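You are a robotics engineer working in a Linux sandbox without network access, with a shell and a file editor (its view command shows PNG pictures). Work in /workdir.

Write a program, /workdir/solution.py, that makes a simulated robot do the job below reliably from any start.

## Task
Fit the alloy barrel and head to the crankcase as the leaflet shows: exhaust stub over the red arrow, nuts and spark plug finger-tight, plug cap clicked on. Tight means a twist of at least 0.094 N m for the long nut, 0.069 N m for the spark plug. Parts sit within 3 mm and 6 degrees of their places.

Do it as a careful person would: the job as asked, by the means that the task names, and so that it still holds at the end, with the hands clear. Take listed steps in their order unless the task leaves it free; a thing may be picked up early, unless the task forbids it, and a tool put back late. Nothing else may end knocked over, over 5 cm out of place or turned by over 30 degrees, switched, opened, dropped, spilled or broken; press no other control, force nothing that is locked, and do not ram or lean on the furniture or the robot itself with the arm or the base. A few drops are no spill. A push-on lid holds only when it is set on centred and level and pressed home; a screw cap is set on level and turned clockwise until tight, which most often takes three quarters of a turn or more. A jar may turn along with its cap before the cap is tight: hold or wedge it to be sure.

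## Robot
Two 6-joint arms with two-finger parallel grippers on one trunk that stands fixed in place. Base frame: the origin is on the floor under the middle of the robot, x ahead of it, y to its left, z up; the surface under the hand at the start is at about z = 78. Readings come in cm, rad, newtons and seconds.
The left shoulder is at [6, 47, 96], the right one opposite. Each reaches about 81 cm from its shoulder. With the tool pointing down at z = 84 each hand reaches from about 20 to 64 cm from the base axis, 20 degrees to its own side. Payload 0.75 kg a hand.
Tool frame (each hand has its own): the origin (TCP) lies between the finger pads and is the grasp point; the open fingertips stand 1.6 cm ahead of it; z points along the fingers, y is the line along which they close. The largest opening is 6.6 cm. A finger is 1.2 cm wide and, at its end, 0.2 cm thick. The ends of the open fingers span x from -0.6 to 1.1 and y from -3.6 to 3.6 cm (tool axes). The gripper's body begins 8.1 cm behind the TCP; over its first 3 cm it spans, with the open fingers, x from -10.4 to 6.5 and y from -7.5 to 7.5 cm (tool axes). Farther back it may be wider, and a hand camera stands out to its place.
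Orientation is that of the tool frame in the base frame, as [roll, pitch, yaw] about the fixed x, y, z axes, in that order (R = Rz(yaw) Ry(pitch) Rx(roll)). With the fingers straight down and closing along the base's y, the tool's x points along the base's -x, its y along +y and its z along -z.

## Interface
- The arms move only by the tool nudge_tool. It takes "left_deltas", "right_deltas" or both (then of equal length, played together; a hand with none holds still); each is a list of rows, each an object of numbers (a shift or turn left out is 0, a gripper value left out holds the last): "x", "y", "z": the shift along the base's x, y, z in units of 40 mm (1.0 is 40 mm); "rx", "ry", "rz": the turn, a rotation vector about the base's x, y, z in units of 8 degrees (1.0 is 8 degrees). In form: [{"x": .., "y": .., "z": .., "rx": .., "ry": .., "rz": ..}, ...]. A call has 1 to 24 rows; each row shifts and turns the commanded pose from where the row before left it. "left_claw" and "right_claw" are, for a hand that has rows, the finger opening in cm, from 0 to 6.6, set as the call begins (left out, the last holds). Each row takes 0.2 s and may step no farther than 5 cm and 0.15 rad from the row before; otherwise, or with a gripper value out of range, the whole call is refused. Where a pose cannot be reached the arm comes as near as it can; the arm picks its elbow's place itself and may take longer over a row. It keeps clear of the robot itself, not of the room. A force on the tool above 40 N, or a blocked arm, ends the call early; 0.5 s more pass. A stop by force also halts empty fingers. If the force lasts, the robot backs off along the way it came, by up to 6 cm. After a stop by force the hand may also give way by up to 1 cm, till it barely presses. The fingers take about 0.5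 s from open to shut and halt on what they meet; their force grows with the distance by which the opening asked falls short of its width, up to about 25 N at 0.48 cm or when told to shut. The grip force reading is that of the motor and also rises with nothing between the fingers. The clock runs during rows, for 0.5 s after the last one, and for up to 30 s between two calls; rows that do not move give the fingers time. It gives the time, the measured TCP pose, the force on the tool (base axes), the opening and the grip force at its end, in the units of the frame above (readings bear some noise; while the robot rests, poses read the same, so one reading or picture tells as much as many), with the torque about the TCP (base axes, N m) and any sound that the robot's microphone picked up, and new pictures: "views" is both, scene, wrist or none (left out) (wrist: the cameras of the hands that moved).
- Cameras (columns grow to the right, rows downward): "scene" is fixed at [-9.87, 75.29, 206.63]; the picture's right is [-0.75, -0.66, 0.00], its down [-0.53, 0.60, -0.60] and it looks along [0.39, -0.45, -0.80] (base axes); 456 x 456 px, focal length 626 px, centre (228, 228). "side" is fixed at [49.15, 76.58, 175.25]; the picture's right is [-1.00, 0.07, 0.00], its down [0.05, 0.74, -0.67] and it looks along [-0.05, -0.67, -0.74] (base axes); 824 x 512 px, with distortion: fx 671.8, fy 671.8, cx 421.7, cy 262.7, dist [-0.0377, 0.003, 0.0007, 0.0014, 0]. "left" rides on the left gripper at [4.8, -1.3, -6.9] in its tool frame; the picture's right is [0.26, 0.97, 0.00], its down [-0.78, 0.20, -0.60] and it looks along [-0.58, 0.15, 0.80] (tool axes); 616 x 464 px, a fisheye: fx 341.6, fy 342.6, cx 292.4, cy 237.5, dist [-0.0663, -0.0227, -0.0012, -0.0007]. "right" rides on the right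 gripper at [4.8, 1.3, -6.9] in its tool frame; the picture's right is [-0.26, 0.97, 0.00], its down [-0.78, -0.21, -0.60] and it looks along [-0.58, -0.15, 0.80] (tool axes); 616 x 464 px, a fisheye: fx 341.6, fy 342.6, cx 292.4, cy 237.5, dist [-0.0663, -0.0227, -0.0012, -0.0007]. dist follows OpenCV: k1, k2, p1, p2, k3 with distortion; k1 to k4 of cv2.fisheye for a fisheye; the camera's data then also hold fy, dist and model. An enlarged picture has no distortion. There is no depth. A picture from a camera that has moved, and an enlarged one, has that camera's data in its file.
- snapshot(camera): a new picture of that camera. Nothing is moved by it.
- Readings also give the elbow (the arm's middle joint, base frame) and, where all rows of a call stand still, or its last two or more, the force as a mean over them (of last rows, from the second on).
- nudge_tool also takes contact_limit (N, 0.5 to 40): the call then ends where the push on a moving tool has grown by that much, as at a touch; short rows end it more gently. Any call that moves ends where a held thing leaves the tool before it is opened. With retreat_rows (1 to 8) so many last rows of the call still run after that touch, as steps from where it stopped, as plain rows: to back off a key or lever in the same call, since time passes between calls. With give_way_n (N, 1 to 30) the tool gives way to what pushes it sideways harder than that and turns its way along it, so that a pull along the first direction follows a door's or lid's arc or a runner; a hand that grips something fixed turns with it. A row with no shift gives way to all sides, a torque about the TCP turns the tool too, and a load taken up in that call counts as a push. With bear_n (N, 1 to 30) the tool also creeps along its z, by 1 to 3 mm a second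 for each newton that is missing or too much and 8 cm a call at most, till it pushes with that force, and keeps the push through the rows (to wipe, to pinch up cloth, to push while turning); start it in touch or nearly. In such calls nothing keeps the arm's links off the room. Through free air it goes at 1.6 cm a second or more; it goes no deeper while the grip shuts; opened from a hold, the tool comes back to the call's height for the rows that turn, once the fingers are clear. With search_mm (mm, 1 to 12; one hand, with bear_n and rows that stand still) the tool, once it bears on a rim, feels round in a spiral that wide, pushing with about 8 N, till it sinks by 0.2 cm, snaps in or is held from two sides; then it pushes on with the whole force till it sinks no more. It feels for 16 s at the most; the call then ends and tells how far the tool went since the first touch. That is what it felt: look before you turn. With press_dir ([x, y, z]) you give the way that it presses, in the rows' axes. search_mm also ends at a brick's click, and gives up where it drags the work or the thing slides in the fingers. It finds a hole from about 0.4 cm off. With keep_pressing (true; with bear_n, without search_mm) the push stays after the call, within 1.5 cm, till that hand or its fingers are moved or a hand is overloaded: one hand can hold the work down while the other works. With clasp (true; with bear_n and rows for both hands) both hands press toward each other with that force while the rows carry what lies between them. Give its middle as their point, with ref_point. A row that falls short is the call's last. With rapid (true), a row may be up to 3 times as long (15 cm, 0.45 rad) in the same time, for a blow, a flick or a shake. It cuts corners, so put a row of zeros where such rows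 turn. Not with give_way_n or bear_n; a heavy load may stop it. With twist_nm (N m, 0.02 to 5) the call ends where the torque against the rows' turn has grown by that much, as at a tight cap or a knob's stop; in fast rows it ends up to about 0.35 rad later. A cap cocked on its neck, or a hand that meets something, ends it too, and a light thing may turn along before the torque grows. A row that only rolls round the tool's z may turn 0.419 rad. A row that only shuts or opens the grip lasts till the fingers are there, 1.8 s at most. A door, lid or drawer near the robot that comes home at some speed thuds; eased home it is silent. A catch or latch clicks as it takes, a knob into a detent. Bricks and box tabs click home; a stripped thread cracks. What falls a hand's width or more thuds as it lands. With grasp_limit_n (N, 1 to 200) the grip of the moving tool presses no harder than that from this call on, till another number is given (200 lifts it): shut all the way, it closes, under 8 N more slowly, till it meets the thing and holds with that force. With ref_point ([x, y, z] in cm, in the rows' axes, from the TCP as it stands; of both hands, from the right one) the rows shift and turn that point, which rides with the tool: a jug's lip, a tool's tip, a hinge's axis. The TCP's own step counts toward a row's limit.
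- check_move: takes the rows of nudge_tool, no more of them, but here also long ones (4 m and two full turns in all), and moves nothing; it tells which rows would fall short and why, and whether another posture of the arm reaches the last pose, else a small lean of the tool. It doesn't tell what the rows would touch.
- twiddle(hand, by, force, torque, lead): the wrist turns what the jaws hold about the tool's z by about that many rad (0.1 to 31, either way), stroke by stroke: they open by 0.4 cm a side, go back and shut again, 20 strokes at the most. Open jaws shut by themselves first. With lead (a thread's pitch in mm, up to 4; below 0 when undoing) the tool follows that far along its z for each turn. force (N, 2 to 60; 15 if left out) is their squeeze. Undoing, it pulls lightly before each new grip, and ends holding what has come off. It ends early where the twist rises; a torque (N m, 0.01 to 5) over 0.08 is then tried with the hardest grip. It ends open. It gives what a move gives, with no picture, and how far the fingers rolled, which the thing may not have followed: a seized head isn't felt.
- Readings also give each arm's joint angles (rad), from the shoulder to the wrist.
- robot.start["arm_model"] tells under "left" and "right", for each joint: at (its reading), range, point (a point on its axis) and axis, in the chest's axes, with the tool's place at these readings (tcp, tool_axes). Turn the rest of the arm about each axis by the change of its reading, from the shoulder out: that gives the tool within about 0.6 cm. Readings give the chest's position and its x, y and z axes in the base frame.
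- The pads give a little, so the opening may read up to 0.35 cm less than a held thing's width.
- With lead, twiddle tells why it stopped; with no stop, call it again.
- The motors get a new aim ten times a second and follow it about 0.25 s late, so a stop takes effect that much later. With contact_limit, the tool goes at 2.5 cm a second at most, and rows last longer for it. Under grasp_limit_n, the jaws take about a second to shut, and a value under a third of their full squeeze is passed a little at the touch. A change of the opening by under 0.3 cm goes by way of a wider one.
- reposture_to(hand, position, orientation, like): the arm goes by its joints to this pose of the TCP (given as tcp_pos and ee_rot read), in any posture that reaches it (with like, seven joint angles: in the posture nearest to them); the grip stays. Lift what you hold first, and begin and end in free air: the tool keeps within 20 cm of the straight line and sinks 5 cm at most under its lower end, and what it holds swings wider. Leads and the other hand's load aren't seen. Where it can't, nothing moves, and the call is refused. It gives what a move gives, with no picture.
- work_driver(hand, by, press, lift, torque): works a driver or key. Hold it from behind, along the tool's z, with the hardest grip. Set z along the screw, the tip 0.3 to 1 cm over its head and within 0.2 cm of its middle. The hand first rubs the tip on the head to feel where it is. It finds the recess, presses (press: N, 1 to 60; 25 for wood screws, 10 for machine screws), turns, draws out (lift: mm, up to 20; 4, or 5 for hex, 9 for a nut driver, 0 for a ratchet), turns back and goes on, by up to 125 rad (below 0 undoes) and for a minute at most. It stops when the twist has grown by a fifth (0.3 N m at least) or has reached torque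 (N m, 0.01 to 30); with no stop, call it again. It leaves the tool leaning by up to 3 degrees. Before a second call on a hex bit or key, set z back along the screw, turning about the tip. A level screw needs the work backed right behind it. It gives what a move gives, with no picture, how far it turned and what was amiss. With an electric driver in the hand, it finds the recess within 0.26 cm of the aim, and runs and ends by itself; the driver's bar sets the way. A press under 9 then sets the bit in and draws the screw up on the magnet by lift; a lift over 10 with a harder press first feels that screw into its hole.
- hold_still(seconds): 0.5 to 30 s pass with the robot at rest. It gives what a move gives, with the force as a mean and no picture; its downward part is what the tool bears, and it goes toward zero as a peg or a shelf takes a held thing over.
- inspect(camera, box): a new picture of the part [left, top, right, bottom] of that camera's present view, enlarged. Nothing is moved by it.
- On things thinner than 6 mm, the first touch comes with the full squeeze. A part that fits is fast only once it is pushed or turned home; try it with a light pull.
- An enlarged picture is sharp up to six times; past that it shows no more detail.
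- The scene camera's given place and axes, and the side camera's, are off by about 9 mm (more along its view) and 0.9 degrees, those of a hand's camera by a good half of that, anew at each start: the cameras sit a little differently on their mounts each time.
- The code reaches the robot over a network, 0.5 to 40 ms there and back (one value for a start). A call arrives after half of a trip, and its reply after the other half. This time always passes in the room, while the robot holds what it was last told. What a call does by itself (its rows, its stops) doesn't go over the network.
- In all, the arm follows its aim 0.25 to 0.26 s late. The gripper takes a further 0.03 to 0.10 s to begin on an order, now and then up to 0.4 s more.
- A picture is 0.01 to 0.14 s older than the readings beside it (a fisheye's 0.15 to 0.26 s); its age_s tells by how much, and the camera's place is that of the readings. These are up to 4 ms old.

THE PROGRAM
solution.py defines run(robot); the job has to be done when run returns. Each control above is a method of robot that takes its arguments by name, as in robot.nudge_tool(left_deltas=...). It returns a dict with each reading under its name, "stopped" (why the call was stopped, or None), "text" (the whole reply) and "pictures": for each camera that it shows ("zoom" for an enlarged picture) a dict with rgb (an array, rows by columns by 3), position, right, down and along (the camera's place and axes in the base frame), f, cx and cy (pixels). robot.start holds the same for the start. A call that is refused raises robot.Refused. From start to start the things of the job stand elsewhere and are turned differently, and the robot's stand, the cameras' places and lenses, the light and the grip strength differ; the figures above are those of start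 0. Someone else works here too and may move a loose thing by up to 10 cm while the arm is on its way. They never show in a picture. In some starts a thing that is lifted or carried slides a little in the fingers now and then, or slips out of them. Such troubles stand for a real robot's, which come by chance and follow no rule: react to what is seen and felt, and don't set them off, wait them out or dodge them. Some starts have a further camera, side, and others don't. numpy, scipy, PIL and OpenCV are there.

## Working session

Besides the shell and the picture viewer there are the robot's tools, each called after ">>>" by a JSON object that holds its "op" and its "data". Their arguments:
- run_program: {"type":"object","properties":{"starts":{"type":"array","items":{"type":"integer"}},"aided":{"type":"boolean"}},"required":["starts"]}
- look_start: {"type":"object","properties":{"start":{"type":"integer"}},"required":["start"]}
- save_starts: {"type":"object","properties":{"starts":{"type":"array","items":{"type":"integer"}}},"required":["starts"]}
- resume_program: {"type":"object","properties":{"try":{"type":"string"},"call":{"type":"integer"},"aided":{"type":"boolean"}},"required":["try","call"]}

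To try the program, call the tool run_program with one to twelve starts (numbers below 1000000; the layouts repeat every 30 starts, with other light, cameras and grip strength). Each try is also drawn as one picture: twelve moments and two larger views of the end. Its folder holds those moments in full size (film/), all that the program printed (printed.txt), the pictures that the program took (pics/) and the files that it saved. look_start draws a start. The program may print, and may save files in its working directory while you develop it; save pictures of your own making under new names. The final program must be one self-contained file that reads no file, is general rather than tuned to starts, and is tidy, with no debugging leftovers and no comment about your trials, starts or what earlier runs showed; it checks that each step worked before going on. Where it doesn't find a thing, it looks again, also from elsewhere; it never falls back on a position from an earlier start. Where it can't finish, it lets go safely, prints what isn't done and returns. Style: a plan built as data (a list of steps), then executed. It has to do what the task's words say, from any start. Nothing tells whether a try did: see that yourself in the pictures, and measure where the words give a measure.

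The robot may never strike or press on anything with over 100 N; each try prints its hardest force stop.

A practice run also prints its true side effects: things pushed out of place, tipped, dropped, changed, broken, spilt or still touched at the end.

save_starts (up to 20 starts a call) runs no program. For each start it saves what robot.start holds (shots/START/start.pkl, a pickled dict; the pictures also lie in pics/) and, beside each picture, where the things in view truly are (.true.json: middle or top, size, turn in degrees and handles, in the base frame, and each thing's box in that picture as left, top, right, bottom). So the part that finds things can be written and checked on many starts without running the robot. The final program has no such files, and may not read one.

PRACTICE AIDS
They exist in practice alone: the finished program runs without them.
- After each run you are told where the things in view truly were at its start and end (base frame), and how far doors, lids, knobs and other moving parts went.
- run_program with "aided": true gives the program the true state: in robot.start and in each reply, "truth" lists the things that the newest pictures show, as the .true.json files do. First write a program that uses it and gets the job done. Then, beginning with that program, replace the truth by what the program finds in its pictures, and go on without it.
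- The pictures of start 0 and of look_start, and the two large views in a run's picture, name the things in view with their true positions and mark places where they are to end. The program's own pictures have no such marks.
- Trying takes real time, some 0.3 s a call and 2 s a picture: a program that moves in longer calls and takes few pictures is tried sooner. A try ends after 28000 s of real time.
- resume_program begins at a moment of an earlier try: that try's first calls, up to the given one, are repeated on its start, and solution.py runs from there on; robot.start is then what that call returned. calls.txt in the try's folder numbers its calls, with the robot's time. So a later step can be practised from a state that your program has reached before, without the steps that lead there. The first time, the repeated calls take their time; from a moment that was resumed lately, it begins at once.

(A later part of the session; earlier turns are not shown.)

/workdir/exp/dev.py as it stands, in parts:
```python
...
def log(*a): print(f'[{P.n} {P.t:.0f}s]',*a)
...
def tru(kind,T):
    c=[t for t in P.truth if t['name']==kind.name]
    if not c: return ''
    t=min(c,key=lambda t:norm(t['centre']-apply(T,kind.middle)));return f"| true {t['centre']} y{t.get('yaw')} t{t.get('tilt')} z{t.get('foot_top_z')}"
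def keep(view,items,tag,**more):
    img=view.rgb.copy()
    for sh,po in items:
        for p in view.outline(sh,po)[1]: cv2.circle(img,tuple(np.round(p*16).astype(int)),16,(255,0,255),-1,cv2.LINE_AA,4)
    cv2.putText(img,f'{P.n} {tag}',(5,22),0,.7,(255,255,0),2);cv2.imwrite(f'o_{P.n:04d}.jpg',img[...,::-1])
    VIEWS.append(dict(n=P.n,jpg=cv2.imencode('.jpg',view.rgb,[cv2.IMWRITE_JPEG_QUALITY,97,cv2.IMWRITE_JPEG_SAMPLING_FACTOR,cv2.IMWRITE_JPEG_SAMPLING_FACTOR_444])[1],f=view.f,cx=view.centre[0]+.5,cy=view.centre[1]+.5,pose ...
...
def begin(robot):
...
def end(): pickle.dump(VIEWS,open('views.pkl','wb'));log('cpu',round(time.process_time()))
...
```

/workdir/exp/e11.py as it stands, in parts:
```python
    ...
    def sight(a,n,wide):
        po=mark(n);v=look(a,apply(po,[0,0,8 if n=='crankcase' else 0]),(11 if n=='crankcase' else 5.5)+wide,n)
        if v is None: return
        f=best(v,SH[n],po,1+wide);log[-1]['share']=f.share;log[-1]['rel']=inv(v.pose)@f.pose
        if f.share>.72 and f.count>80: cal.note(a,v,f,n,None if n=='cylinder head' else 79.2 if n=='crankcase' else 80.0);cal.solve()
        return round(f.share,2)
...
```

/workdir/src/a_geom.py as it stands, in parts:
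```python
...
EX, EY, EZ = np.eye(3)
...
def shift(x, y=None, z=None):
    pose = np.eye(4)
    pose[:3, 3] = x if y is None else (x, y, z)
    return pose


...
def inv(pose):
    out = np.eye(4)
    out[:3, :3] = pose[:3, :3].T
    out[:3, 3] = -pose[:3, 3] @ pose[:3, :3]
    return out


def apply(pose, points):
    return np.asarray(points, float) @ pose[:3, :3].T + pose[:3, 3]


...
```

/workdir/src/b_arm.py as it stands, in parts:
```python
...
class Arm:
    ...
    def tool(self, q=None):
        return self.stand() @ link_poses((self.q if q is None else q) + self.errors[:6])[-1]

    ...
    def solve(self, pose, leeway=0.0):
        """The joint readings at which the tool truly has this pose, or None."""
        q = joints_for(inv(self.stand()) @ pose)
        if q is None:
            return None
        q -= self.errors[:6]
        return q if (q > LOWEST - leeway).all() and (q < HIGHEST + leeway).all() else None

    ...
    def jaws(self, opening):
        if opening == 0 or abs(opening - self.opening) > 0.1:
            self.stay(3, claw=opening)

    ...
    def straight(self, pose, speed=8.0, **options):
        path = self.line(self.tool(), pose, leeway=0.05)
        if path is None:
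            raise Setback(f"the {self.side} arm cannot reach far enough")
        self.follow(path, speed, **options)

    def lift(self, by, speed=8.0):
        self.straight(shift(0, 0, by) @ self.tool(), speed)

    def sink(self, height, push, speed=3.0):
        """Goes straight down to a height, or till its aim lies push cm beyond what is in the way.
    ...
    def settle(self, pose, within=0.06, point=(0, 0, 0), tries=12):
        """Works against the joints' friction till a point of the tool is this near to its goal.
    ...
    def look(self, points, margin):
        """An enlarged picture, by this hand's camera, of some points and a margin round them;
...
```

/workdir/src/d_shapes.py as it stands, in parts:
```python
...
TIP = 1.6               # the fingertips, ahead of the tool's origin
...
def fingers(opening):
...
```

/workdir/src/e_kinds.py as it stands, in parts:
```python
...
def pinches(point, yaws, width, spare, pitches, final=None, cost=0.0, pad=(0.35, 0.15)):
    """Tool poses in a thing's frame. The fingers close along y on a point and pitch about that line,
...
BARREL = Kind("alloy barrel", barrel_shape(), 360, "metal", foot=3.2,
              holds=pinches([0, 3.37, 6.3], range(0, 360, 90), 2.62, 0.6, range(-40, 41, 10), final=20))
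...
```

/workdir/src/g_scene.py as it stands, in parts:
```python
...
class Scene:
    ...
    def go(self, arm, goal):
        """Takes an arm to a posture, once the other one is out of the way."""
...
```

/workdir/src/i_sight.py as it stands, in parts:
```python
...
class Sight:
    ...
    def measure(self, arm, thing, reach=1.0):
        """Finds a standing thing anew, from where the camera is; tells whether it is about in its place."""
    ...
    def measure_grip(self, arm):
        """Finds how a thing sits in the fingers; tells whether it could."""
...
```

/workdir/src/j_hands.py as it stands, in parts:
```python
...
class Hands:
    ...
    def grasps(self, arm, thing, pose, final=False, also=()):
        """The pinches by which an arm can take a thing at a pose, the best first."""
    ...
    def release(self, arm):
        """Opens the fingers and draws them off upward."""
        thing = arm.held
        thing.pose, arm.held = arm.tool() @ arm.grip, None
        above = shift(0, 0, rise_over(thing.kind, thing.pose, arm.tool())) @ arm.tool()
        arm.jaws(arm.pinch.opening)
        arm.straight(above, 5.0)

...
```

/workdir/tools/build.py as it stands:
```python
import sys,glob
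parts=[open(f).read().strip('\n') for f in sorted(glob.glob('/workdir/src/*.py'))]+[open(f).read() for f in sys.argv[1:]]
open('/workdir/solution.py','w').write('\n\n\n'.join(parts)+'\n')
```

>>> {"op": "run_program", "data": {"starts": [152,155,179], "aided": true}}

```text
start 152: the program ran to its end; ended at 244 s after 171 calls; force stops 0; side effects: none; picture: runs/013_start152/film.png
truly, at the start (base frame, cm): crankcase middle [56.3, -11.2, 89.1], turned 93.0 degrees; base gasket middle [36.2, 11.5, 80.1], turned -84.0 degrees; alloy barrel middle [56.7, -27.3, 83.2], turned 92.0 degrees; copper head gasket middle [50.0, 11.0, 80.0], turned -98.0 degrees; cylinder head middle [32.3, -22.7, 80.7], turned 158.0 degrees; long nut middle [54.5, 27.9, 79.5], turned 27.0 degrees; long nut middle [28.7, -0.5, 79.5], turned 78.0 degrees; long nut middle [50.1, 19.5, 80.7], turned 16.0 degrees; long nut middle [44.7, -8.9, 80.7], turned -1.0 degrees; spark plug middle [40.2, 27.6, 81.2], turned 57.0 degrees; plug cap middle [33.5, 27.8, 80.5], turned -50.0 degrees; engine parts board middle [44.0, -6.0, 79.3], turned -90.0 degrees; engine leaflet middle [68.4, 21.8, 91.3], turned -89.0 degrees
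truly, at the end (base frame, cm): crankcase middle [56.3, -11.2, 89.1], turned 93.0 degrees; base gasket middle [36.2, 11.5, 80.1], turned -84.0 degrees; alloy barrel middle [60.8, -27.7, 82.3], turned 76.0 degrees; copper head gasket middle [50.0, 11.0, 80.0], turned -98.0 degrees; cylinder head middle [32.3, -22.7, 80.7], turned 158.0 degrees; long nut middle [54.5, 27.9, 79.5], turned 27.0 degrees; long nut middle [28.7, -0.5, 79.5], turned 78.0 degrees; long nut middle [50.1, 19.5, 80.7], turned 16.0 degrees; long nut middle [44.7, -8.9, 80.7], turned -1.0 degrees; spark plug middle [40.2, 27.6, 81.2], turned 57.0 degrees; plug cap middle [33.5, 27.8, 80.5], turned -50.0 degrees; engine parts board middle [44.0, -6.0, 79.3], turned -90.0 degrees; rusty flat bar middle [81.8, -19.1, 78.5], turned -152.0 degrees; pale bristled brush middle [84.3, -22.4, 84.1], turned 54.0 degrees; dark bristled brush middle [86.5, -35.1, 78.6], turned 163.0 degrees; rag middle [65.7, -60.2, 78.3], its own corners [[54.7, -50.2, 78.3], [55.5, -70.6, 78.3], [76.1, -69.9, 78.3], [75.3, -49.4, 78.4]], 100% lying open
truly, parts that move: vice jaw slides from 0 (shut) to 80 (open) mm: 0 at the start, 0 to 0 on the way, 0 at the end; vice screw bar turns from 0 (shut) to 200 (open) degrees: 0 at the start, 0 to 0 on the way, 0 at the end
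spark plug', 'plug cap']
[121 189s]    examine r long nut m0.62 n96 False [44.95 -8.99 80.33] y-4.0 t0.2 | true [44.7, -8.9, 80.7] y-1.0 t0 z[79.2, 82.2]
[124 192s]   sweep r [ 54.27 -14.62  79.2 ] ['long nut', 'long nut', 'long nut', 'spark plug', 'plug cap']
[125 192s]    examine r long nut m0.71 n115 True [45.02 -9.07 80.72] y59.3 t0.3 | true [44.7, -8.9, 80.7] y-1.0 t0 z[79.2, 82.2]
[128 196s]   sweep r [ 27.51 -45.51  79.2 ] ['long nut', 'long nut', 'spark plug', 'plug cap']
[132 201s]   sweep l [40.51 10.45 79.2 ] ['long nut', 'long nut', 'spark plug', 'plug cap']
[133 201s]    examine l spark plug m0.74 n165 True [40.78 27.47 80.92] y-2.1 t0.5 | true [40.2, 27.6, 81.2] y57.0 t0 z[78.0, 84.4]
[134 201s]    examine l plug cap m0.59 n91 False [33.42 28.05 83.13] y-120.2 t21.2 | true [33.5, 27.8, 80.5] y-50.0 t0 z[78.0, 83.0]
[135 201s]    examine l long nut m0.87 n150 True [50.76 19.3  80.51] y16.9 t0.5 | true [50.1, 19.5, 80.7] y16.0 t0 z[79.2, 82.2]
[136 201s]    examine l long nut m0.82 n139 True [55.2  27.77 79.28] y28.7 t0.9 | true [54.5, 27.9, 79.5] y27.0 t0 z[78.0, 81.0]
[140 208s]   sweep r [ 25.76 -19.42  79.2 ] ['plug cap']
[143 211s]   sweep r [ 60.21 -40.74  79.2 ] ['plug cap']
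[147 216s]   sweep l [32.83 14.79 79.2 ] ['plug cap']
[148 216s]    examine l plug cap m0.54 n94 False [33.32 27.99 83.2 ] y59.1 t11.6 | true [33.5, 27.8, 80.5] y-50.0 t0 z[78.0, 83.0]
[151 219s]   sweep l [34.57 34.65 79.2 ] ['plug cap']
[152 219s]    examine l plug cap m0.94 n156 True [33.52 29.44 83.97] y15.2 t1.7 | true [33.5, 27.8, 80.5] y-50.0 t0 z[78.0, 83.0]
[152 219s] STEP 2 draw the crankcase within reach
[152 219s]  PICK right alloy barrel [ 56.04 -27.49  83.07] y92.5 t0.4 lean 0 final True
[157 229s]    refit r alloy barrel m0.95 n250  d [ 0.22  0.07 -0.02] [ 0.5 -0.1  0.1] [ 56.26 -27.42  83.05] y92.6 t0.2 | true [56.7, -27.3, 83.2] y92.0 t0 z[79.2, 87.2] 
[159 231s]    settle True 1 [ 0.08 -0.04 -0.15] [-0.3 -0.  -0.1]
[160 232s]    sink left 1.64 moved [ 0.07 -0.01 -0.59] [ 0.2 -0.6  0. ] F [-3.1 -2.5 20.8]
[165 236s]    settle True 5 [-0.03 -0.07 -0.24] [ 0.1  0.4 -0.3]
[168 240s] SETBACK the fingers missed the alloy barrel
[168 240s]  PICK right alloy barrel [ 56.26 -27.42  83.2 ] y92.6 t0.0 lean 0 final True
[171 244s]    refit r alloy barrel m0.25 n77 BAD d [0.65 0.34 0.2 ] [ 0.8 -0.2  0.9] [ 56.91 -27.08  83.4 ] y93.6 t0.9 | true [60.8, -27.7, 82.3] y76.0 t18 z[76.2, 88.5] 
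[171 244s] SETBACK the alloy barrel is not where it was
[171 244s] cpu 20

start 155: the program ran to its end; ended at 248 s after 168 calls; force stops 0; side effects: te barrel is still touched; picture: runs/013_start155/film.png
truly, at the start (base frame, cm): crankcase middle [49.0, -11.0, 89.2], turned -90.0 degrees; base gasket middle [36.2, 6.5, 80.1], turned -84.0 degrees; alloy barrel middle [60.3, -30.8, 82.6], turned -125.0 degrees; copper head gasket middle [50.0, 6.0, 80.0], turned -98.0 degrees; cylinder head middle [36.1, -28.9, 80.7], turned -108.0 degrees; long nut middle [38.8, -13.0, 80.7], turned -31.0 degrees; long nut middle [30.7, 22.6, 78.6], turned 64.0 degrees; long nut middle [37.6, -40.3, 80.7], turned 109.0 degrees; long nut middle [39.6, -6.1, 80.7], turned -166.0 degrees; spark plug middle [53.6, 21.5, 81.2], turned 66.0 degrees; plug cap middle [28.0, 6.2, 80.5], turned -114.0 degrees; engine parts board middle [44.0, -11.0, 79.3], turned -90.0 degrees; engine leaflet middle [69.0, 10.0, 91.3], turned -90.0 degrees
truly, at the end (base frame, cm): crankcase middle [49.0, -11.0, 89.2], turned -90.0 degrees; base gasket middle [36.2, 6.5, 80.1], turned -84.0 degrees; alloy barrel middle [60.6, -31.0, 82.1], turned -145.0 degrees; copper head gasket middle [50.0, 6.0, 80.0], turned -98.0 degrees; cylinder head middle [36.1, -28.9, 80.7], turned -108.0 degrees; long nut middle [38.8, -13.0, 80.7], turned -31.0 degrees; long nut middle [30.7, 22.6, 78.6], turned 64.0 degrees; long nut middle [37.6, -40.3, 80.7], turned 109.0 degrees; long nut middle [39.6, -6.1, 80.7], turned -166.0 degrees; spark plug middle [53.6, 21.5, 81.2], turned 66.0 degrees; plug cap middle [28.0, 6.2, 80.5], turned -114.0 degrees; rusty flat bar middle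 [81.8, -24.0, 78.5], turned -152.0 degrees; engine parts board middle [44.0, -11.0, 79.3], turned -90.0 degrees; dark bristled brush middle [86.5, -40.1, 78.6], turned 163.0 degrees; pale bristled brush middle [84.3, -27.4, 84.1], turned 54.0 degrees; wash tub middle [89.7, -27.8, 80.7], turned -144.0 degrees
truly, parts that move: vice jaw slides from 0 (shut) to 80 (open) mm: 0 at the start, 0 to 0 on the way, 0 at the end; vice screw bar turns from 0 (shut) to 200 (open) degrees: 0 at the start, 0 to 0 on the way, 0 at the end
.7, 22.6, 78.6] y64.0 t90 z[77.7, 79.6]
[129 202s]   sweep r [ 27.36 -47.41  79.2 ] ['long nut', 'long nut', 'spark plug']
[130 202s]    examine r long nut m0.77 n139 True [ 37.83 -40.53  80.59] y48.0 t0.2 | true [37.6, -40.3, 80.7] y109.0 t0 z[79.2, 82.2]
[133 206s]   sweep r [ 50.3  -11.97  79.2 ] ['long nut', 'spark plug']
[134 206s]    examine r long nut m0.34 n62 False [48.91 15.34 79.81] y80.1 t90.9 | true [30.7, 22.6, 78.6] y64.0 t90 z[77.7, 79.6]
[135 206s]    examine r long nut m0.20 n37 False [39.97 17.14 79.76] y2.1 t88.9 | true [30.7, 22.6, 78.6] y64.0 t90 z[77.7, 79.6]
[138 209s]   sweep r [40.67  5.74 79.2 ] ['long nut', 'spark plug']
[139 209s]    examine r spark plug m0.73 n96 False [54.16 21.   81.17] y5.1 t0.1 | true [53.6, 21.5, 81.2] y66.0 t0 z[78.0, 84.4]
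[140 209s]    examine r long nut m0.72 n128 True [31.52 20.39 80.6 ] y74.3 t110.5 | true [30.7, 22.6, 78.6] y64.0 t90 z[77.7, 79.6]
[143 213s]   sweep r [ 31.35 -22.97  79.2 ] ['spark plug']
[147 219s]   sweep r [ 61.78 -34.74  79.2 ] ['spark plug']
[151 224s]   sweep l [33.03 22.2  79.2 ] ['spark plug']
[152 224s]    examine l spark plug m0.70 n173 True [54.49 21.01 80.93] y5.4 t1.6 | true [53.6, 21.5, 81.2] y66.0 t0 z[78.0, 84.4]
[152 224s] STEP 2 draw the crankcase within reach
[152 224s]  PICK right alloy barrel [ 61.05 -31.55  82.3 ] y-125.3 t14.4 lean 14 final True
[157 234s]    refit r alloy barrel m0.80 n228  d [ 0.14 -0.07  0.08] [-0.6  0.2 -0.1] [ 61.19 -31.63  82.38] y-125.4 t14.6 | true [60.3, -30.8, 82.6] y-125.0 t15 z[76.6, 88.6] 
[159 236s]    settle True 1 [-0.04 -0.01 -0.15] [ 0.   0.3 -0.2]
[161 239s]    sink left 0.18 moved [ 0.08 -0.27 -2.91] [-0.  -0.5 -0.3] F [ 1.3 -1.   3.2]
[166 243s]   nudge_tool {} right joints allow a turn about the tool's z of: [5.236, -0.873]|stopped in row 1 (right hand): the held thing left the tool; the commanded pose is now the measured one
[166 243s] SETBACK the right arm was stopped: stopped in row 1 (right hand): the held thing left the tool; the commanded pose is now the measured one
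[166 243s]  PICK right alloy barrel [ 61.19 -31.63  82.38] y-125.4 t14.6 lean 14 final True
[168 248s]   nudge_tool {} right joints allow a turn about the tool's z of: [4.887, -1.047]|stopped in row 5 (right hand): the held thing left the tool; the commanded pose is now the measured one
[168 248s] SETBACK the right arm was stopped: stopped in row 5 (right hand): the held thing left the tool; the commanded pose is now the measured one
[168 248s] cpu 23

start 179: the program ran to its end; ended at 320 s after 244 calls; force stops 0; side effects: none; picture: runs/013_start179/film.png
truly, at the start (base frame, cm): crankcase middle [49.0, -6.0, 89.2], turned -90.0 degrees; base gasket middle [36.2, 11.5, 80.1], turned -84.0 degrees; alloy barrel middle [55.7, -28.1, 83.2], turned 59.0 degrees; copper head gasket middle [50.0, 11.0, 80.0], turned -98.0 degrees; cylinder head middle [35.1, -34.4, 80.7], turned 112.0 degrees; long nut middle [33.7, -11.7, 80.7], turned -169.0 degrees; long nut middle [49.7, 27.6, 79.5], turned -103.0 degrees; long nut middle [27.5, 3.1, 79.5], turned 37.0 degrees; long nut middle [28.3, 14.7, 79.5], turned 35.0 degrees; spark plug middle [37.9, 24.0, 82.4], turned 170.0 degrees; plug cap middle [53.7, 27.8, 80.5], turned 120.0 degrees; engine parts board middle [44.0, -6.0, 79.3], turned -90.0 degrees; engine leaflet middle [69.0, 16.9, 91.3], turned -91.0 degrees
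truly, at the end (base frame, cm): crankcase middle [49.0, -6.0, 89.2], turned -90.0 degrees; base gasket middle [36.2, 11.5, 80.1], turned -84.0 degrees; alloy barrel middle [59.9, -29.9, 82.5], turned 53.0 degrees; copper head gasket middle [50.0, 11.0, 80.0], turned -98.0 degrees; cylinder head middle [35.1, -34.4, 80.7], turned 112.0 degrees; long nut middle [33.7, -11.7, 80.7], turned -169.0 degrees; long nut middle [49.7, 27.6, 79.5], turned -103.0 degrees; long nut middle [27.5, 3.1, 79.5], turned 37.0 degrees; long nut middle [28.3, 14.7, 79.5], turned 35.0 degrees; spark plug middle [37.9, 24.0, 82.4], turned 170.0 degrees; plug cap middle [53.7, 27.8, 80.5], turned 120.0 degrees; engine parts board middle [44.0, -6.0, 79.3], turned -90.0 degrees; rusty flat bar middle [81.8, -19.1, 78.5], turned -152.0 degrees; pale bristled brush middle [84.3, -22.4, 84.1], turned 54.0 degrees; dark bristled brush middle [86.5, -35.1, 78.6], turned 163.0 degrees; wash tub middle [89.7, -22.8, 80.7], turned -144.0 degrees
truly, parts that move: vice jaw slides from 0 (shut) to 80 (open) mm: 0 at the start, 0 to 0 on the way, 0 at the end; vice screw bar turns from 0 (shut) to 200 (open) degrees: 0 at the start, 0 to 0 on the way, 0 at the end; parts scale tare button slides from 0 (shut) to 2 (open) mm: -0 at the start, -0 to -0 on the way, -0 at the end
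 82.07] y51.2 t0.4 | true [37.9, 24.0, 82.4] y170.0 t0 z[79.2, 85.6]
[190 261s]    examine l spark plug m0.06 n33 False [26.45 40.83 78.8 ] y-0.6 t89.9 | true [37.9, 24.0, 82.4] y170.0 t0 z[79.2, 85.6]
[191 261s]    examine l plug cap m0.50 n87 False [52.36 29.17 83.39] y-121.6 t52.9 | true [53.7, 27.8, 80.5] y120.0 t0 z[78.0, 83.0]
[195 266s]   sweep r [ 46.59 -41.01  79.2 ] ['spark plug', 'plug cap']
[198 270s]   sweep r [ 47.18 -16.74  79.2 ] ['spark plug', 'plug cap']
[201 274s]   sweep r [ 52.7  -59.95  79.2 ] ['spark plug', 'plug cap']
[204 278s]   sweep r [ 28.69 -41.49  79.2 ] ['spark plug', 'plug cap']
[205 278s]    examine r spark plug m0.24 n77 False [ 28.05 -55.58  79.54] y90.4 t98.1 | true [37.9, 24.0, 82.4] y170.0 t0 z[79.2, 85.6]
[206 278s]    examine r spark plug m0.01 n22 False [ 28.32 -50.87  78.79] y-3.3 t90.1 | true [37.9, 24.0, 82.4] y170.0 t0 z[79.2, 85.6]
[209 282s]   sweep r [40.4   1.27 79.2 ] ['spark plug', 'plug cap']
[210 282s]    examine r spark plug m0.65 n160 False [38.22 24.4  82.07] y51.2 t1.1 | true [37.9, 24.0, 82.4] y170.0 t0 z[79.2, 85.6]
[211 282s]    examine r plug cap m0.95 n86 True [52.27 25.39 82.93] y135.1 t1.5 | true [53.7, 27.8, 80.5] y120.0 t0 z[78.0, 83.0]
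[214 286s]   sweep r [ 28.66 -22.65  79.2 ] ['spark plug']
[217 289s]   sweep r [ 58.64 -25.7   79.2 ] ['spark plug']
[220 292s]   sweep r [48.43 -7.54 79.2 ] ['spark plug']
[224 297s]   sweep l [38.32 22.6  79.2 ] ['spark plug']
[225 297s]    examine l spark plug m0.72 n163 True [38.26 24.31 82.08] y-9.8 t0.5 | true [37.9, 24.0, 82.4] y170.0 t0 z[79.2, 85.6]
[225 297s] STEP 2 draw the crankcase within reach
[225 297s]  PICK right alloy barrel [ 55.69 -27.37  83.15] y59.8 t0.4 lean 0 final True
[230 305s]    refit r alloy barrel m0.78 n268  d [ 0.22  0.16 -0.09] [ 1.1 -0.  -0.2] [ 55.91 -27.2   83.06] y59.6 t0.7 | true [55.7, -28.1, 83.2] y59.0 t0 z[79.2, 87.2] 
[231 307s]    settle True 0 [0.06 0.04 0.16] [-0.  -0.1  0.3]
[232 308s]    sink left 1.13 moved [-0.58  1.02 -1.42] [ 0.4 -0.1  0.9] F [-1.4  2.4 13.4]
[238 313s]    settle False 6 [0.13 0.1  0.22] [ 0.3 -0.2 -0.3]
[241 317s] SETBACK the fingers missed the alloy barrel
[241 317s]  PICK right alloy barrel [ 55.91 -27.2   83.2 ] y59.6 t0.0 lean 0 final True
[244 320s]    refit r alloy barrel m0.20 n70 BAD d [ 0.44  0.06 -0.07] [ 2.  -2.  -7.1] [ 56.35 -27.14  83.13] y52.6 t2.8 | true [59.9, -29.9, 82.5] y53.0 t26 z[75.2, 89.8] 
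[244 320s] SETBACK the alloy barrel is not where it was
[244 320s] cpu 33
```

```bash
cd /workdir; cat tools/mont.py; ls runs/013_start179/pics | tail -3; python3 tools/mont.py pics/m.png 3 0.8 runs/013_start179/o_0230.jpg runs/013_start152/o_0157.jpg runs/013_start155/o_0157.jpg runs/013_start179/o_0225.jpg runs/013_start152/o_0152.jpg runs/013_start152/o_0121.jpg; head -60 runs/013_start179/printed.txt | cut -c1-200
```

```text
import sys
from PIL import Image
def mont(files,out,cols=3,scale=1):
    ims=[Image.open(f).convert('RGB') for f in files]
    ims=[i.resize((int(i.width*scale),int(i.height*scale)),Image.LANCZOS) for i in ims]
    w=max(i.width for i in ims);h=max(i.height for i in ims)
    W=Image.new('RGB',(w*min(cols,len(ims)),h*((len(ims)+cols-1)//cols)))
    for k,i in enumerate(ims): W.paste(i,((k%cols)*w,(k//cols)*h))
    W.save(out)
if __name__=='__main__':
    mont(sys.argv[4:],sys.argv[1],int(sys.argv[2]),float(sys.argv[3]))
264_zoom.png
278_zoom.json
278_zoom.png
[0 0s] STEP 0 learn the errors of the arms
[6 8s]   sweep l [44.84 11.74 79.2 ] ['base gasket', 'copper head gasket']
[7 8s]    examine l base gasket m0.99 n205 True [34.93 11.69 80.42] y6.7 t1.0 | true [36.2, 11.5, 80.1] y-84.0 t0 z[80.0, 80.1]
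[8 8s]    examine l copper head gasket m0.95 n185 True [48.73 11.35 80.16] y-7.3 t0.7 | true [50.0, 11.0, 80.0] y-98.0 t0 z[80.0, 80.1]
[14 13s]    fingers left True [-0.65  0.25  0.66] [-0.24  0.3  -0.09]
[17 19s]    refit l base gasket m0.99 n205  d [ 1.16 -0.88 -0.08] [-1.2 -0.1  0.1] [36.09 10.81 80.34] y6.8 t1.7 | true [36.2, 11.5, 80.1] y-84.0 t0 z[80.0, 80.1] 
[20 22s]    refit l copper head gasket m0.99 n191  d [1.58 0.16 0.12] [ 0.3 -0.7 -0.3] [50.31 11.51 80.28] y-7.6 t0.1 | true [50.0, 11.0, 80.0] y-98.0 t0 z[80.0, 80.1] 
[24 32s]    refit l base gasket m0.99 n205  d [-0.04 -0.01  0.07] [ 0.4 -0.4 -0.1] [36.77 11.87 80.11] y6.5 t0.5 | true [36.2, 11.5, 80.1] y-84.0 t0 z[80.0, 80.1] 
[27 35s]    refit l copper head gasket m0.99 n191  d [-0.22 -0.01 -0.14] [ 0.1  0.1 -0.4] [50.34 11.48 79.91] y-7.4 t0.2 | true [50.0, 11.0, 80.0] y-98.0 t0 z[80.0, 80.1] 
[31 46s]    refit l base gasket m0.99 n205  d [ 0.04 -0.05  0.04] [-0.  -0.1 -0.1] [36.73 11.72 80.09] y6.4 t0.2 | true [36.2, 11.5, 80.1] y-84.0 t0 z[80.0, 80.1] 
[35 57s]    refit l copper head gasket m0.99 n191  d [-0.03 -0.05  0.04] [ 0.  -0.1  0. ] [50.47 11.3  80.09] y-7.5 t0.2 | true [50.0, 11.0, 80.0] y-98.0 t0 z[80.0, 80.1] 
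[38 60s]    refit l base gasket m0.99 n205  d [ 0.01 -0.04 -0.07] [0.  0.2 0.2] [36.65 11.7  79.98] y6.5 t0.2 | true [36.2, 11.5, 80.1] y-84.0 t0 z[80.0, 80.1] 
[42 71s]    refit l copper head gasket m0.99 n191  d [ 0.01 -0.01 -0.01] [ 0.1 -0.2 -0. ] [50.51 11.32 80.05] y-7.6 t0.3 | true [50.0, 11.0, 80.0] y-98.0 t0 z[80.0, 80.1] 
[46 80s]    refit l base gasket m0.98 n203  d [ 0.03  0.01 -0.03] [-0.1  0.   0. ] [36.73 11.76 80.01] y6.4 t0.1 | true [36.2, 11.5, 80.1] y-84.0 t0 z[80.0, 80.1] 
[49 84s]    refit l copper head gasket m0.99 n191  d [ 0.02  0.06 -0.04] [ 0.1 -0.1  0. ] [50.52 11.4  80.02] y-7.6 t0.3 | true [50.0, 11.0, 80.0] y-98.0 t0 z[80.0, 80.1] 
[53 88s]   sweep r [ 45.16 -19.43  79.2 ] ['crankcase']
[54 88s]    examine r crankcase m0.20 n136 False [ 66.21 -58.76  87.37] y97.2 t3.2 | true [49.0, -6.0, 89.2] y-90.0 t0 z[79.2, 99.3]
[55 88s]    examine r crankcase m0.90 n596 True [48.17 -7.37 87.44] y-86.4 t4.0 | true [49.0, -6.0, 89.2] y-90.0 t0 z[79.2, 99.3]
[61 93s]    fingers right True [ 0.04  0.16 -0.02] [-0.01  0.34  0.36]
[65 101s]    refit r crankcase m0.88 n601  d [ 0.64 -0.21  0.7 ] [ 0.3  0.3 -0.7] [48.81 -7.57 88.14] y-87.1 t3.7 | true [49.0, -6.0, 89.2] y-90.0 t0 z[79.2, 99.3] 
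[68 104s]    refit r crankcase m0.92 n654  d [ 0.17 -0.13 -0.3 ] [-1.2 -0.3 -0.8] [48.66 -5.27 88.75] y-87.6 t1.2 | true [49.0, -6.0, 89.2] y-90.0 t0 z[79.2, 99.3] 
[72 114s]    refit r crankcase m0.90 n643  d [ 0.   -0.04 -0.03] [ 0.1  0.  -0.1] [49.05 -5.15 89.02] y-89.1 t0.1 | true [49.0, -6.0, 89.2] y-90.0 t0 z[79.2, 99.3] 
[75 117s]    refit r crankcase m0.85 n570  d [0.03 0.   0.16] [-0.1 -0.1 -0. ] [49.1  -5.14 89.21] y-89.0 t0.2 | true [49.0, -6.0, 89.2] y-90.0 t0 z[79.2, 99.3] 
[78 121s]    refit r crankcase m0.91 n611  d [-0.13 -0.03 -0.11] [-0.1  0.1  0.1] [49.   -5.19 88.94] y-88.9 t0.2 | true [49.0, -6.0, 89.2] y-90.0 t0 z[79.2, 99.3] 
[83 136s]    refit r base gasket m0.99 n205  d [-0.86  0.59 -0.29] [0.1 0.1 0.7] [35.84 12.33 79.75] y7.0 t0.1 | true [36.2, 11.5, 80.1] y-84.0 t0 z[80.0, 80.1] 
[88 149s]    refit r crankcase m0.90 n629  d [-0.1   0.02  0.01] [-0.1 -0.   0. ] [49.52 -5.61 89.09] y-89.4 t0.1 | true [49.0, -6.0, 89.2] y-90.0 t0 z[79.2, 99.3] 
[92 160s]    refit r base gasket m0.99 n205  d [ 0.22 -0.03 -0.15] [ 0.  -0.   0.1] [36.73 11.79 79.87] y6.4 t0.1 | true [36.2, 11.5, 80.1] y-84.0 t0 z[80.0, 80.1] 
[95 163s]    refit r crankcase m0.88 n589  d [-0.04 -0.03  0.  ] [-0.  0.  0.] [49.51 -5.61 89.11] y-89.4 t0.0 | true [49.0, -6.0, 89.2] y-90.0 t0 z[79.2, 99.3] 
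[99 173s]    refit r base gasket m0.99 n205  d [-0.03 -0.   -0.05] [0.2 0.1 0. ] [36.54 11.83 79.94] y6.4 t0.2 | true [36.2, 11.5, 80.1] y-84.0 t0 z[80.0, 80.1] 
[106 182s] [array([-0.6, -0. , -0.3,  3.1, -1.9,  2.4]), array([-0. ,  0. , -0.3,  1.1, -0.2,  0.6])] [44.5  -5.6  91.95] y0.5 t0.0
[106 182s] STEP 1 find the parts
[110 187s]   sweep r [ 46.54 -38.48  79.2 ] ['alloy barrel', 'cylinder head', 'long nut', 'long nut', 'long nut', 'long nut', 'spark plug', 'plug cap']
[112 187s]    examine r alloy barrel m0.75 n299 True [ 55.69 -27.37  83.15] y59.8 t0.4 | true [55.7, -28.1, 83.2] y59.0 t0 z[79.2, 87.2]
[113 187s]    examine r cylinder head m0.96 n416 True [ 35.89 -34.2   80.58] y112.3 t0.3 | true [35.1, -34.4, 80.7] y112.0 t0 z[79.2, 82.2]
[116 195s]   sweep r [ 51.19 -66.81  79.2 ] ['long nut', 'long nut', 'long nut', 'long nut', 'spark plug', 'plug cap']
[119 199s]   sweep r [ 40.56 -15.    79.2 ] ['long nut', 'long nut', 'long nut', 'long nut', 'spark plug', 'plug cap']
[120 199s]    examine r spark plug m0.45 n102 False [28.54  0.65 82.54] y19.1 t22.5 | true [37.9, 24.0, 82.4] y170.0 t0 z[79.2, 85.6]
[121 199s]    examine r long nut m0.60 n109 False [ 34.33 -11.49  80.58] y10.9 t0.1 | true [33.7, -11.7, 80.7] y-169.0 t0 z[79.2, 82.2]
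[122 199s]    examine r long nut m0.82 n146 True [27.99  3.25 79.24] y37.7 t0.2 | true [27.5, 3.1, 79.5] y37.0 t0 z[78.0, 81.0]
[125 204s]   sweep r [ 29.79 -39.37  79.2 ] ['long nut', 'long nut', 'long nut', 'spark plug', 'plug cap']
[128 207s]   sweep r [41.13  2.16 79.2 ] ['long nut', 'long nut', 'long nut', 'spark plug', 'plug cap']
[129 207s]    examine r spark plug m0.63 n154 False [38.25 24.45 82.01] y-8.8 t1.0 | true [37.9, 24.0, 82.4] y170.0 t0 z[79.2, 85.6]
[130 207s]    examine r plug cap m0.92 n81 False [51.9  25.75 82.99] y150.5 t2.2 | true [53.7, 27.8, 80.5] y120.0 t0 z[78.0, 83.0]
[131 207s]    examine r long nut m0.74 n105 True [50.24 28.41 78.76] y-42.7 t0.8 | true [49.7, 27.6, 79.5] y-103.0 t0 z[78.0, 81.0]
[132 207s]    examine r long nut m0.66 n121 False [ 34.27 -11.43  80.58] y15.9 t0.1 | true [33.7, -11.7, 80.7] y-169.0 t0 z[79.2, 82.2]
[133 207s]    examine r long nut m0.79 n140 True [28.64 14.84 79.33] y-24.0 t0.4 | true [28.3, 14.7, 79.5] y35.0 t0 z[78.0, 81.0]
[134 207s]    examine r long nut m0.25 n52 False [47.76 21.2  79.86] y48.5 t90.0 | true [49.7, 27.6, 79.5] y-103.0 t0 z[78.0, 81.0]
[135 207s]    examine r long nut m0.24 n50 False [38.99 20.18 80.65] y16.3 t0.5 | true [28.3, 14.7, 79.5] y35.0 t0 z[78.0, 81.0]
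[138 213s]   sweep r [ 50.74 -12.56  79.2 ] ['long nut', 'spark plug', 'plug cap']
[141 216s]   sweep r [ 29.34 -31.36  79.2 ] ['long nut', 'spark plug', 'plug cap']
[142 216s]    examine r long nut m0.61 n110 False [ 34.37 -11.31  80.47] y9.4 t0.6 | true [33.7, -11.7, 80.7] y-169.0 t0 z[79.2, 82.2]
[145 221s]   sweep r [ 60.69 -34.3   79.2 ] ['long nut', 'spark plug', 'plug cap']
[149 226s]   sweep l [39.7  26.87 79.2 ] ['long nut', 'spark plug', 'plug cap']
[150 226s]    examine l spark plug m0.64 n151 False [38.29 24.3  82.11] y-9.7 t0.2 | true [37.9, 24.0, 82.4] y170.0 t0 z[79.2, 85.6]
[151 226s]    examine l plug cap m0.50 n87 False [51.54 28.12 83.68] y90.3 t7.8 | true [53.7, 27.8, 80.5] y120.0 t0 z[78.0, 83.0]
[152 226s]    examine l long nut m0.19 n40 False [48.14 22.14 79.84] y-15.6 t90.5 | true [49.7, 27.6, 79.5] y-103.0 t0 z[78.0, 81.0]
[156 233s]   sweep r [ 48.52 -12.77  79.2 ] ['long nut', 'spark plug', 'plug cap']
[157 233s]    examine r spark plug m0.05 n31 False [28.48 -8.15 78.8 ] y-5.6 t90.0 | true [37.9, 24.0, 82.4] y170.0 t0 z[79.2, 85.6]
[158 233s]    examine r long nut m0.66 n106 False [ 34.3  -11.48  80.42] y11.4 t0.4 | true [33.7, -11.7, 80.7] y-169.0 t0 z[79.2, 82.2]
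[159 233s]    examine r long nut m0.27 n24 False [49.21 23.04 79.86] y90.9 t90.1 | true [49.7, 27.6, 79.5] y-103.0 t0 z[78.0, 81.0]
```

View /workdir/pics/m.png

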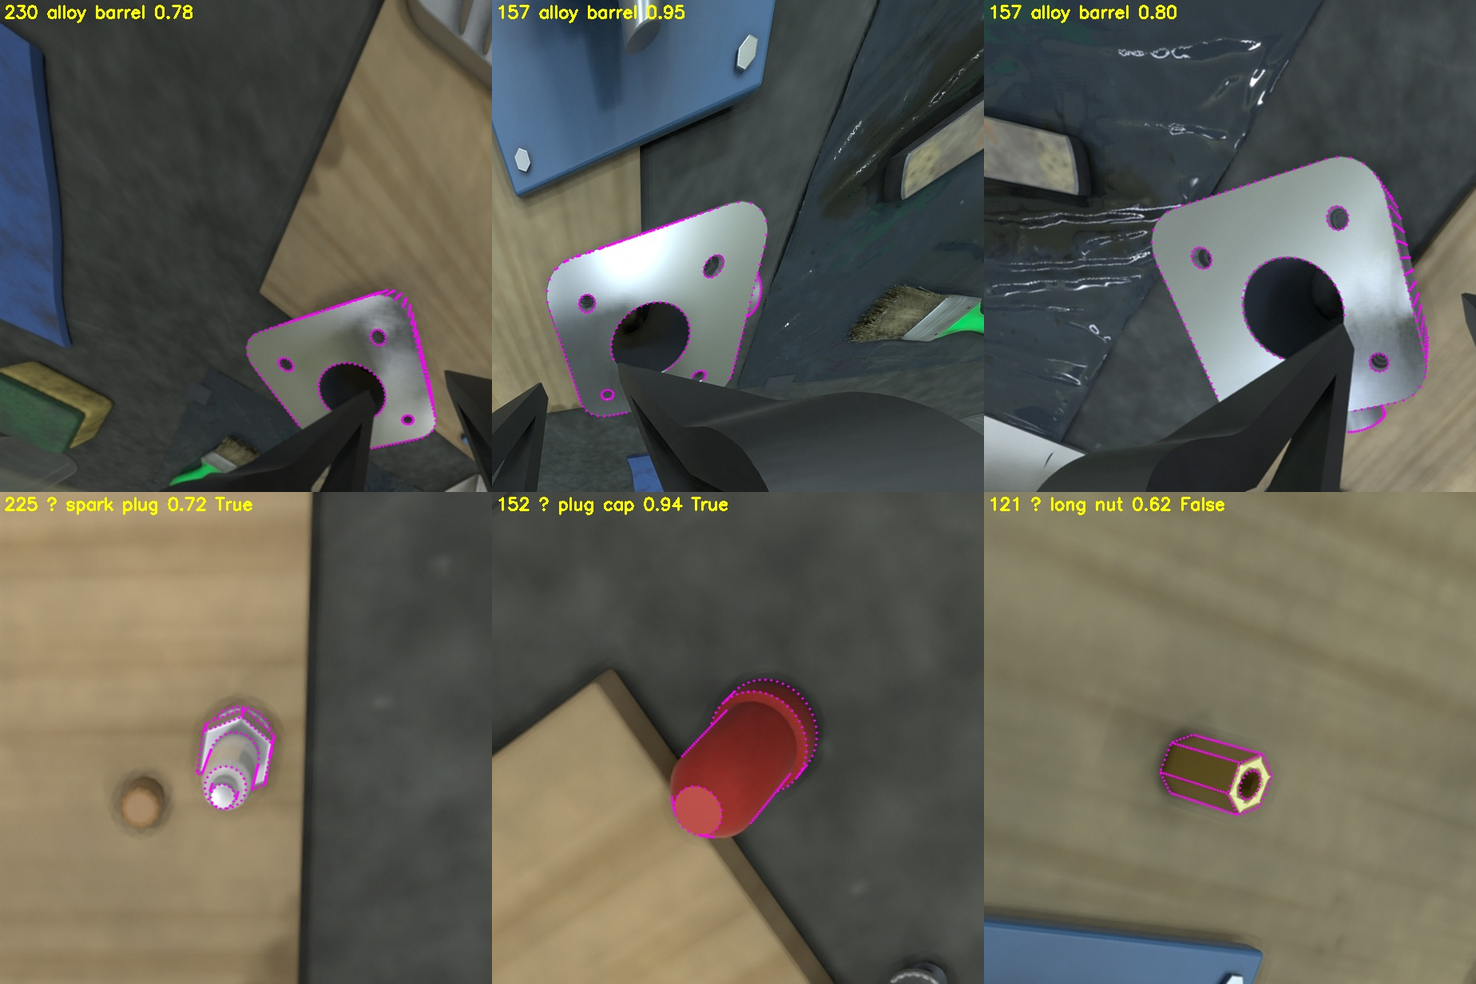

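```bash
cd /workdir; echo /workdir/runs/013_start152/ck_0152.pkl > resume.txt
cat > exp/r2.py <<'E'
def run(robot):
    job,step=begin(robot);arm=job.right;sc=job.scene;th=sc.parts[2]
    try:
        pinch=next(job.hands.grasps(arm,th,th.pose));G=th.pose@pinch.pose;log(pinch)
        arm.jaws(pinch.opening);sc.go(arm,arm.solve(shift(0,0,4)@G));job.sight.measure(arm,th);G=th.pose@pinch.pose
        def show(tag):
            v=arm.look(apply(arm.tool(),[0,0,1]),4.5);v.screens=[];keep(v,[(fingers(arm.opening),arm.tool()),(BARREL.shape,th.pose)],tag)
            log(tag,'w',arm.opening,'tip in barrel',apply(inv(th.pose)@arm.tool(),[[.35,s*arm.opening/2,TIP] for s in(1,-1)]).ravel(),arm.force,arm.reply['right_wrist_torque'],tru(BARREL,th.pose))
        for w in (5.4,4.6,3.82):
            arm.jaws(w);arm.straight(shift(0,0,2.4)@G);arm.settle(shift(0,0,2.4)@G,.1,EZ*TIP);show('above')
            for k in range(4):
                arm.lift(-.7,2);log(apply(inv(th.pose)@arm.tool(),[[.35,s*arm.opening/2,TIP] for s in(1,-1)]).ravel(),arm.force,arm.reply['right_wrist_torque'])
            show('down');arm.straight(shift(0,0,2.4)@G)
    except Exception: log(traceback.format_exc())
    end()
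E
python3 tools/build.py exp/dev.py exp/r2.py; tail -8 runs/013_start155/printed.txt | cut -c1-200
```

```text
[159 236s]    settle True 1 [-0.04 -0.01 -0.15] [ 0.   0.3 -0.2]
[161 239s]    sink left 0.18 moved [ 0.08 -0.27 -2.91] [-0.  -0.5 -0.3] F [ 1.3 -1.   3.2]
[166 243s]   nudge_tool {} right joints allow a turn about the tool's z of: [5.236, -0.873]|stopped in row 1 (right hand): the held thing left the tool; the commanded pose is now the measured one
[166 243s] SETBACK the right arm was stopped: stopped in row 1 (right hand): the held thing left the tool; the commanded pose is now the measured one
[166 243s]  PICK right alloy barrel [ 61.19 -31.63  82.38] y-125.4 t14.6 lean 14 final True
[168 248s]   nudge_tool {} right joints allow a turn about the tool's z of: [4.887, -1.047]|stopped in row 5 (right hand): the held thing left the tool; the commanded pose is now the measured one
[168 248s] SETBACK the right arm was stopped: stopped in row 5 (right hand): the held thing left the tool; the commanded pose is now the measured one
[168 248s] cpu 23
```

>>> {"op": "resume_program", "data": {"try": "013_start152", "call": 152, "aided": true}}

```text
start 152: the program ran to its end; ended at 257 s after 42 calls; force stops 0; side effects: te barrel is still touched; picture: runs/014_start152/film.png
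truly, at the start (base frame, cm): crankcase middle [56.3, -11.2, 89.1], turned 93.0 degrees; base gasket middle [36.2, 11.5, 80.1], turned -84.0 degrees; alloy barrel middle [56.7, -27.3, 83.2], turned 92.0 degrees; copper head gasket middle [50.0, 11.0, 80.0], turned -98.0 degrees; cylinder head middle [32.3, -22.7, 80.7], turned 158.0 degrees; long nut middle [54.5, 27.9, 79.5], turned 27.0 degrees; long nut middle [28.7, -0.5, 79.5], turned 78.0 degrees; long nut middle [50.1, 19.5, 80.7], turned 16.0 degrees; long nut middle [44.7, -8.9, 80.7], turned -1.0 degrees; spark plug middle [40.2, 27.6, 81.2], turned 57.0 degrees; plug cap middle [33.5, 27.8, 80.5], turned -50.0 degrees; engine parts board middle [44.0, -6.0, 79.3], turned -90.0 degrees; engine leaflet middle [68.4, 21.8, 91.3], turned -89.0 degrees
truly, at the end (base frame, cm): crankcase middle [56.3, -11.2, 89.1], turned 93.0 degrees; base gasket middle [36.2, 11.5, 80.1], turned -84.0 degrees; alloy barrel middle [56.8, -27.3, 83.2], turned 92.0 degrees; copper head gasket middle [50.0, 11.0, 80.0], turned -98.0 degrees; cylinder head middle [32.3, -22.7, 80.7], turned 158.0 degrees; long nut middle [54.5, 27.9, 79.5], turned 27.0 degrees; long nut middle [28.7, -0.5, 79.5], turned 78.0 degrees; long nut middle [50.1, 19.5, 80.7], turned 16.0 degrees; long nut middle [44.7, -8.9, 80.7], turned -1.0 degrees; spark plug middle [40.2, 27.6, 81.2], turned 57.0 degrees; plug cap middle [33.5, 27.8, 80.5], turned -50.0 degrees; engine parts board middle [44.0, -6.0, 79.3], turned -90.0 degrees; rusty flat bar middle [81.8, -19.1, 78.5], turned -152.0 degrees; pale bristled brush middle [84.3, -22.4, 84.1], turned 54.0 degrees; dark bristled brush middle [86.5, -35.1, 78.6], turned 163.0 degrees; rag middle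 [65.7, -60.2, 78.3], its own corners [[54.7, -50.2, 78.3], [55.5, -70.6, 78.3], [76.1, -69.9, 78.3], [75.3, -49.4, 78.4]], 100% lying open
truly, parts that move: vice jaw slides from 0 (shut) to 80 (open) mm: 0 at the start, 0 to 0 on the way, 0 at the end; vice screw bar turns from 0 (shut) to 200 (open) degrees: 0 at the start, 0 to 0 on the way, 0 at the end
   [-0.  , -1.  ,  0.  ,  3.37],
       [-0.  ,  0.  , -1.  ,  7.75],
       [ 0.  ,  0.  ,  0.  ,  1.  ]]), width=2.62, opening=3.8200000000000003, cost=0.0, final=True)
[157 227s]    refit r alloy barrel m0.96 n248  d [ 0.23  0.1  -0.03] [ 0.6 -0.2  0.1] [ 56.27 -27.39  83.04] y92.6 t0.3 | true [56.7, -27.3, 83.2] y92.0 t0 z[79.2, 87.2] 
[161 231s]    settle True 2 [ 0.07  0.   -0.12] [-0.1 -0.  -0.2]
[163 232s] above w 5.4 tip in barrel [-0.01  0.59  8.45  0.01  5.99  8.44] [-4.21 -1.54 -1.51] [0.06, -0.13, 0.01] | true [56.7, -27.3, 83.2] y92.0 t0 z[79.2, 87.2]
[164 233s] [0.04 0.52 8.19 0.05 5.92 8.15] [0.6 0.6 1.8] [-0.03, 0.18, 0.02]
[165 234s] [0.04 0.55 7.45 0.05 5.95 7.42] [1.1 0.2 1.2] [-0.05, 0.13, -0.01]
[166 235s] [0.03 0.52 6.82 0.04 5.92 6.79] [ 1.5 -0.2  2.7] [-0.05, 0.18, 0.0]
[167 237s] [0.04 0.49 6.03 0.06 5.89 6.  ] [ 2.4 -0.5  2.9] [-0.07, 0.11, 0.01]
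[169 237s] down w 5.4 tip in barrel [0.04 0.5  6.   0.06 5.9  5.96] [0.98 0.16 2.2 ] [-0.03, 0.14, -0.04] | true [56.7, -27.3, 83.2] y92.0 t0 z[79.2, 87.2]
[172 240s]    settle True 0 [ 0.05 -0.03 -0.01] [-0.1 -0.1  0. ]
[174 241s] above w 4.62 tip in barrel [-0.03  0.99  8.59 -0.03  5.61  8.58] [ 2.42  0.99 -3.52] [0.06, -0.1, 0.0] | true [56.7, -27.3, 83.2] y92.0 t0 z[79.2, 87.2]
[175 242s] [-0.01  0.94  8.36 -0.02  5.56  8.32] [2.6 1.1 1.7] [-0.06, 0.16, -0.02]
[176 243s] [0.01 0.94 7.91 0.   5.56 7.87] [0.1 0.3 2.5] [-0.06, 0.21, 0.0]
[177 244s] [0.02 0.88 7.84 0.   5.56 7.77] [ 0.2  1.  14.9] [-0.13, 0.57, 0.07]
[178 246s] [0.04 0.8  7.88 0.02 5.53 7.76] [-3.3 -0.5 20.9] [-0.11, 0.74, 0.09]
[180 246s] down w 4.73 tip in barrel [0.05 0.81 7.87 0.02 5.54 7.76] [-2.89 -1.17 21.23] [-0.12, 0.74, 0.11] | true [56.7, -27.3, 83.2] y92.0 t0 z[79.2, 87.2]
[185 251s]    settle True 2 [-0.04 -0.07 -0.14] [-0.2  0.2 -0.2]
[187 251s] above w 3.84 tip in barrel [-0.07  1.48  8.43 -0.06  5.32  8.44] [ 3.62  1.47 -3.2 ] [0.0, -0.17, 0.04] | true [56.8, -27.3, 83.2] y92.0 t0 z[79.2, 87.2]
[188 253s] [-0.    1.53  8.03 -0.03  5.37  8.03] [3.8 1.7 0.6] [-0.06, 0.16, 0.0]
[189 254s] [-0.03  1.49  7.81 -0.05  5.42  7.78] [ 2.4  0.8 10.3] [-0.11, 0.42, 0.01]
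[190 255s] [-0.03  1.44  7.82 -0.06  5.38  7.76] [-2.1 -2.  15.5] [-0.11, 0.62, 0.07]
[191 256s] [ 0.    1.35  7.87 -0.03  5.32  7.78] [-7.6 -3.9 21.6] [-0.14, 0.55, 0.08]
[193 257s] down w 3.97 tip in barrel [ 0.01  1.35  7.86 -0.02  5.32  7.78] [-7.93 -3.31 20.58] [-0.13, 0.6, 0.1] | true [56.8, -27.3, 83.2] y92.0 t0 z[79.2, 87.2]
[194 257s] cpu 1
```

```bash
cd /workdir; cat > exp/r2.py <<'E'
def run(robot):
    job,step=begin(robot);arm=job.right;sc=job.scene;th=sc.parts[2]
    try:
        def show(tag):
            v=arm.look(apply(arm.tool(),[0,0,1]),6);v.screens=[];keep(v,[(fingers(arm.opening),arm.tool())],tag)
            log(tag,'w',arm.opening,'tip in barrel',apply(inv(th.pose)@arm.tool(),[[.35,s*arm.opening/2,TIP] for s in(1,-1)]).ravel(),arm.force,arm.reply['right_wrist_torque'],arm.reply['right_grip_force'],tru(BARREL,th.pose))
        for z,yaw in ((6.3,0),(5.3,0),(6.3,45)):
            pinch=[p for p in pinches([0,3.75,z],[yaw],3.5,.9,[0]) if arm.solve(th.pose@p.pose) is not None][0];G=th.pose@pinch.pose
            arm.jaws(pinch.opening);sc.go(arm,arm.solve(shift(0,0,5)@G));job.sight.measure(arm,th);G=th.pose@pinch.pose
            arm.straight(shift(0,0,3.4)@G);arm.settle(shift(0,0,3.4)@G,.1,EZ*TIP);arm.sink(G[2,3],.4);show('down')
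            arm.jaws(0);show('shut');job.sight.measure(arm,th);show('shut')
            arm.held,arm.grip,arm.pinch=th,inv(arm.tool())@th.pose,pinch
            for k in range(3):
                try: arm.lift(.8,2);show('lift')
                except Setback as e: log(e)
            job.sight.measure_grip(arm)
            arm.sink(G[2,3],.4);job.hands.release(arm);job.sight.measure(arm,th)
    except Exception: log(traceback.format_exc())
    end()
E
python3 tools/build.py exp/dev.py exp/r2.py
```

```text
(no output)
```

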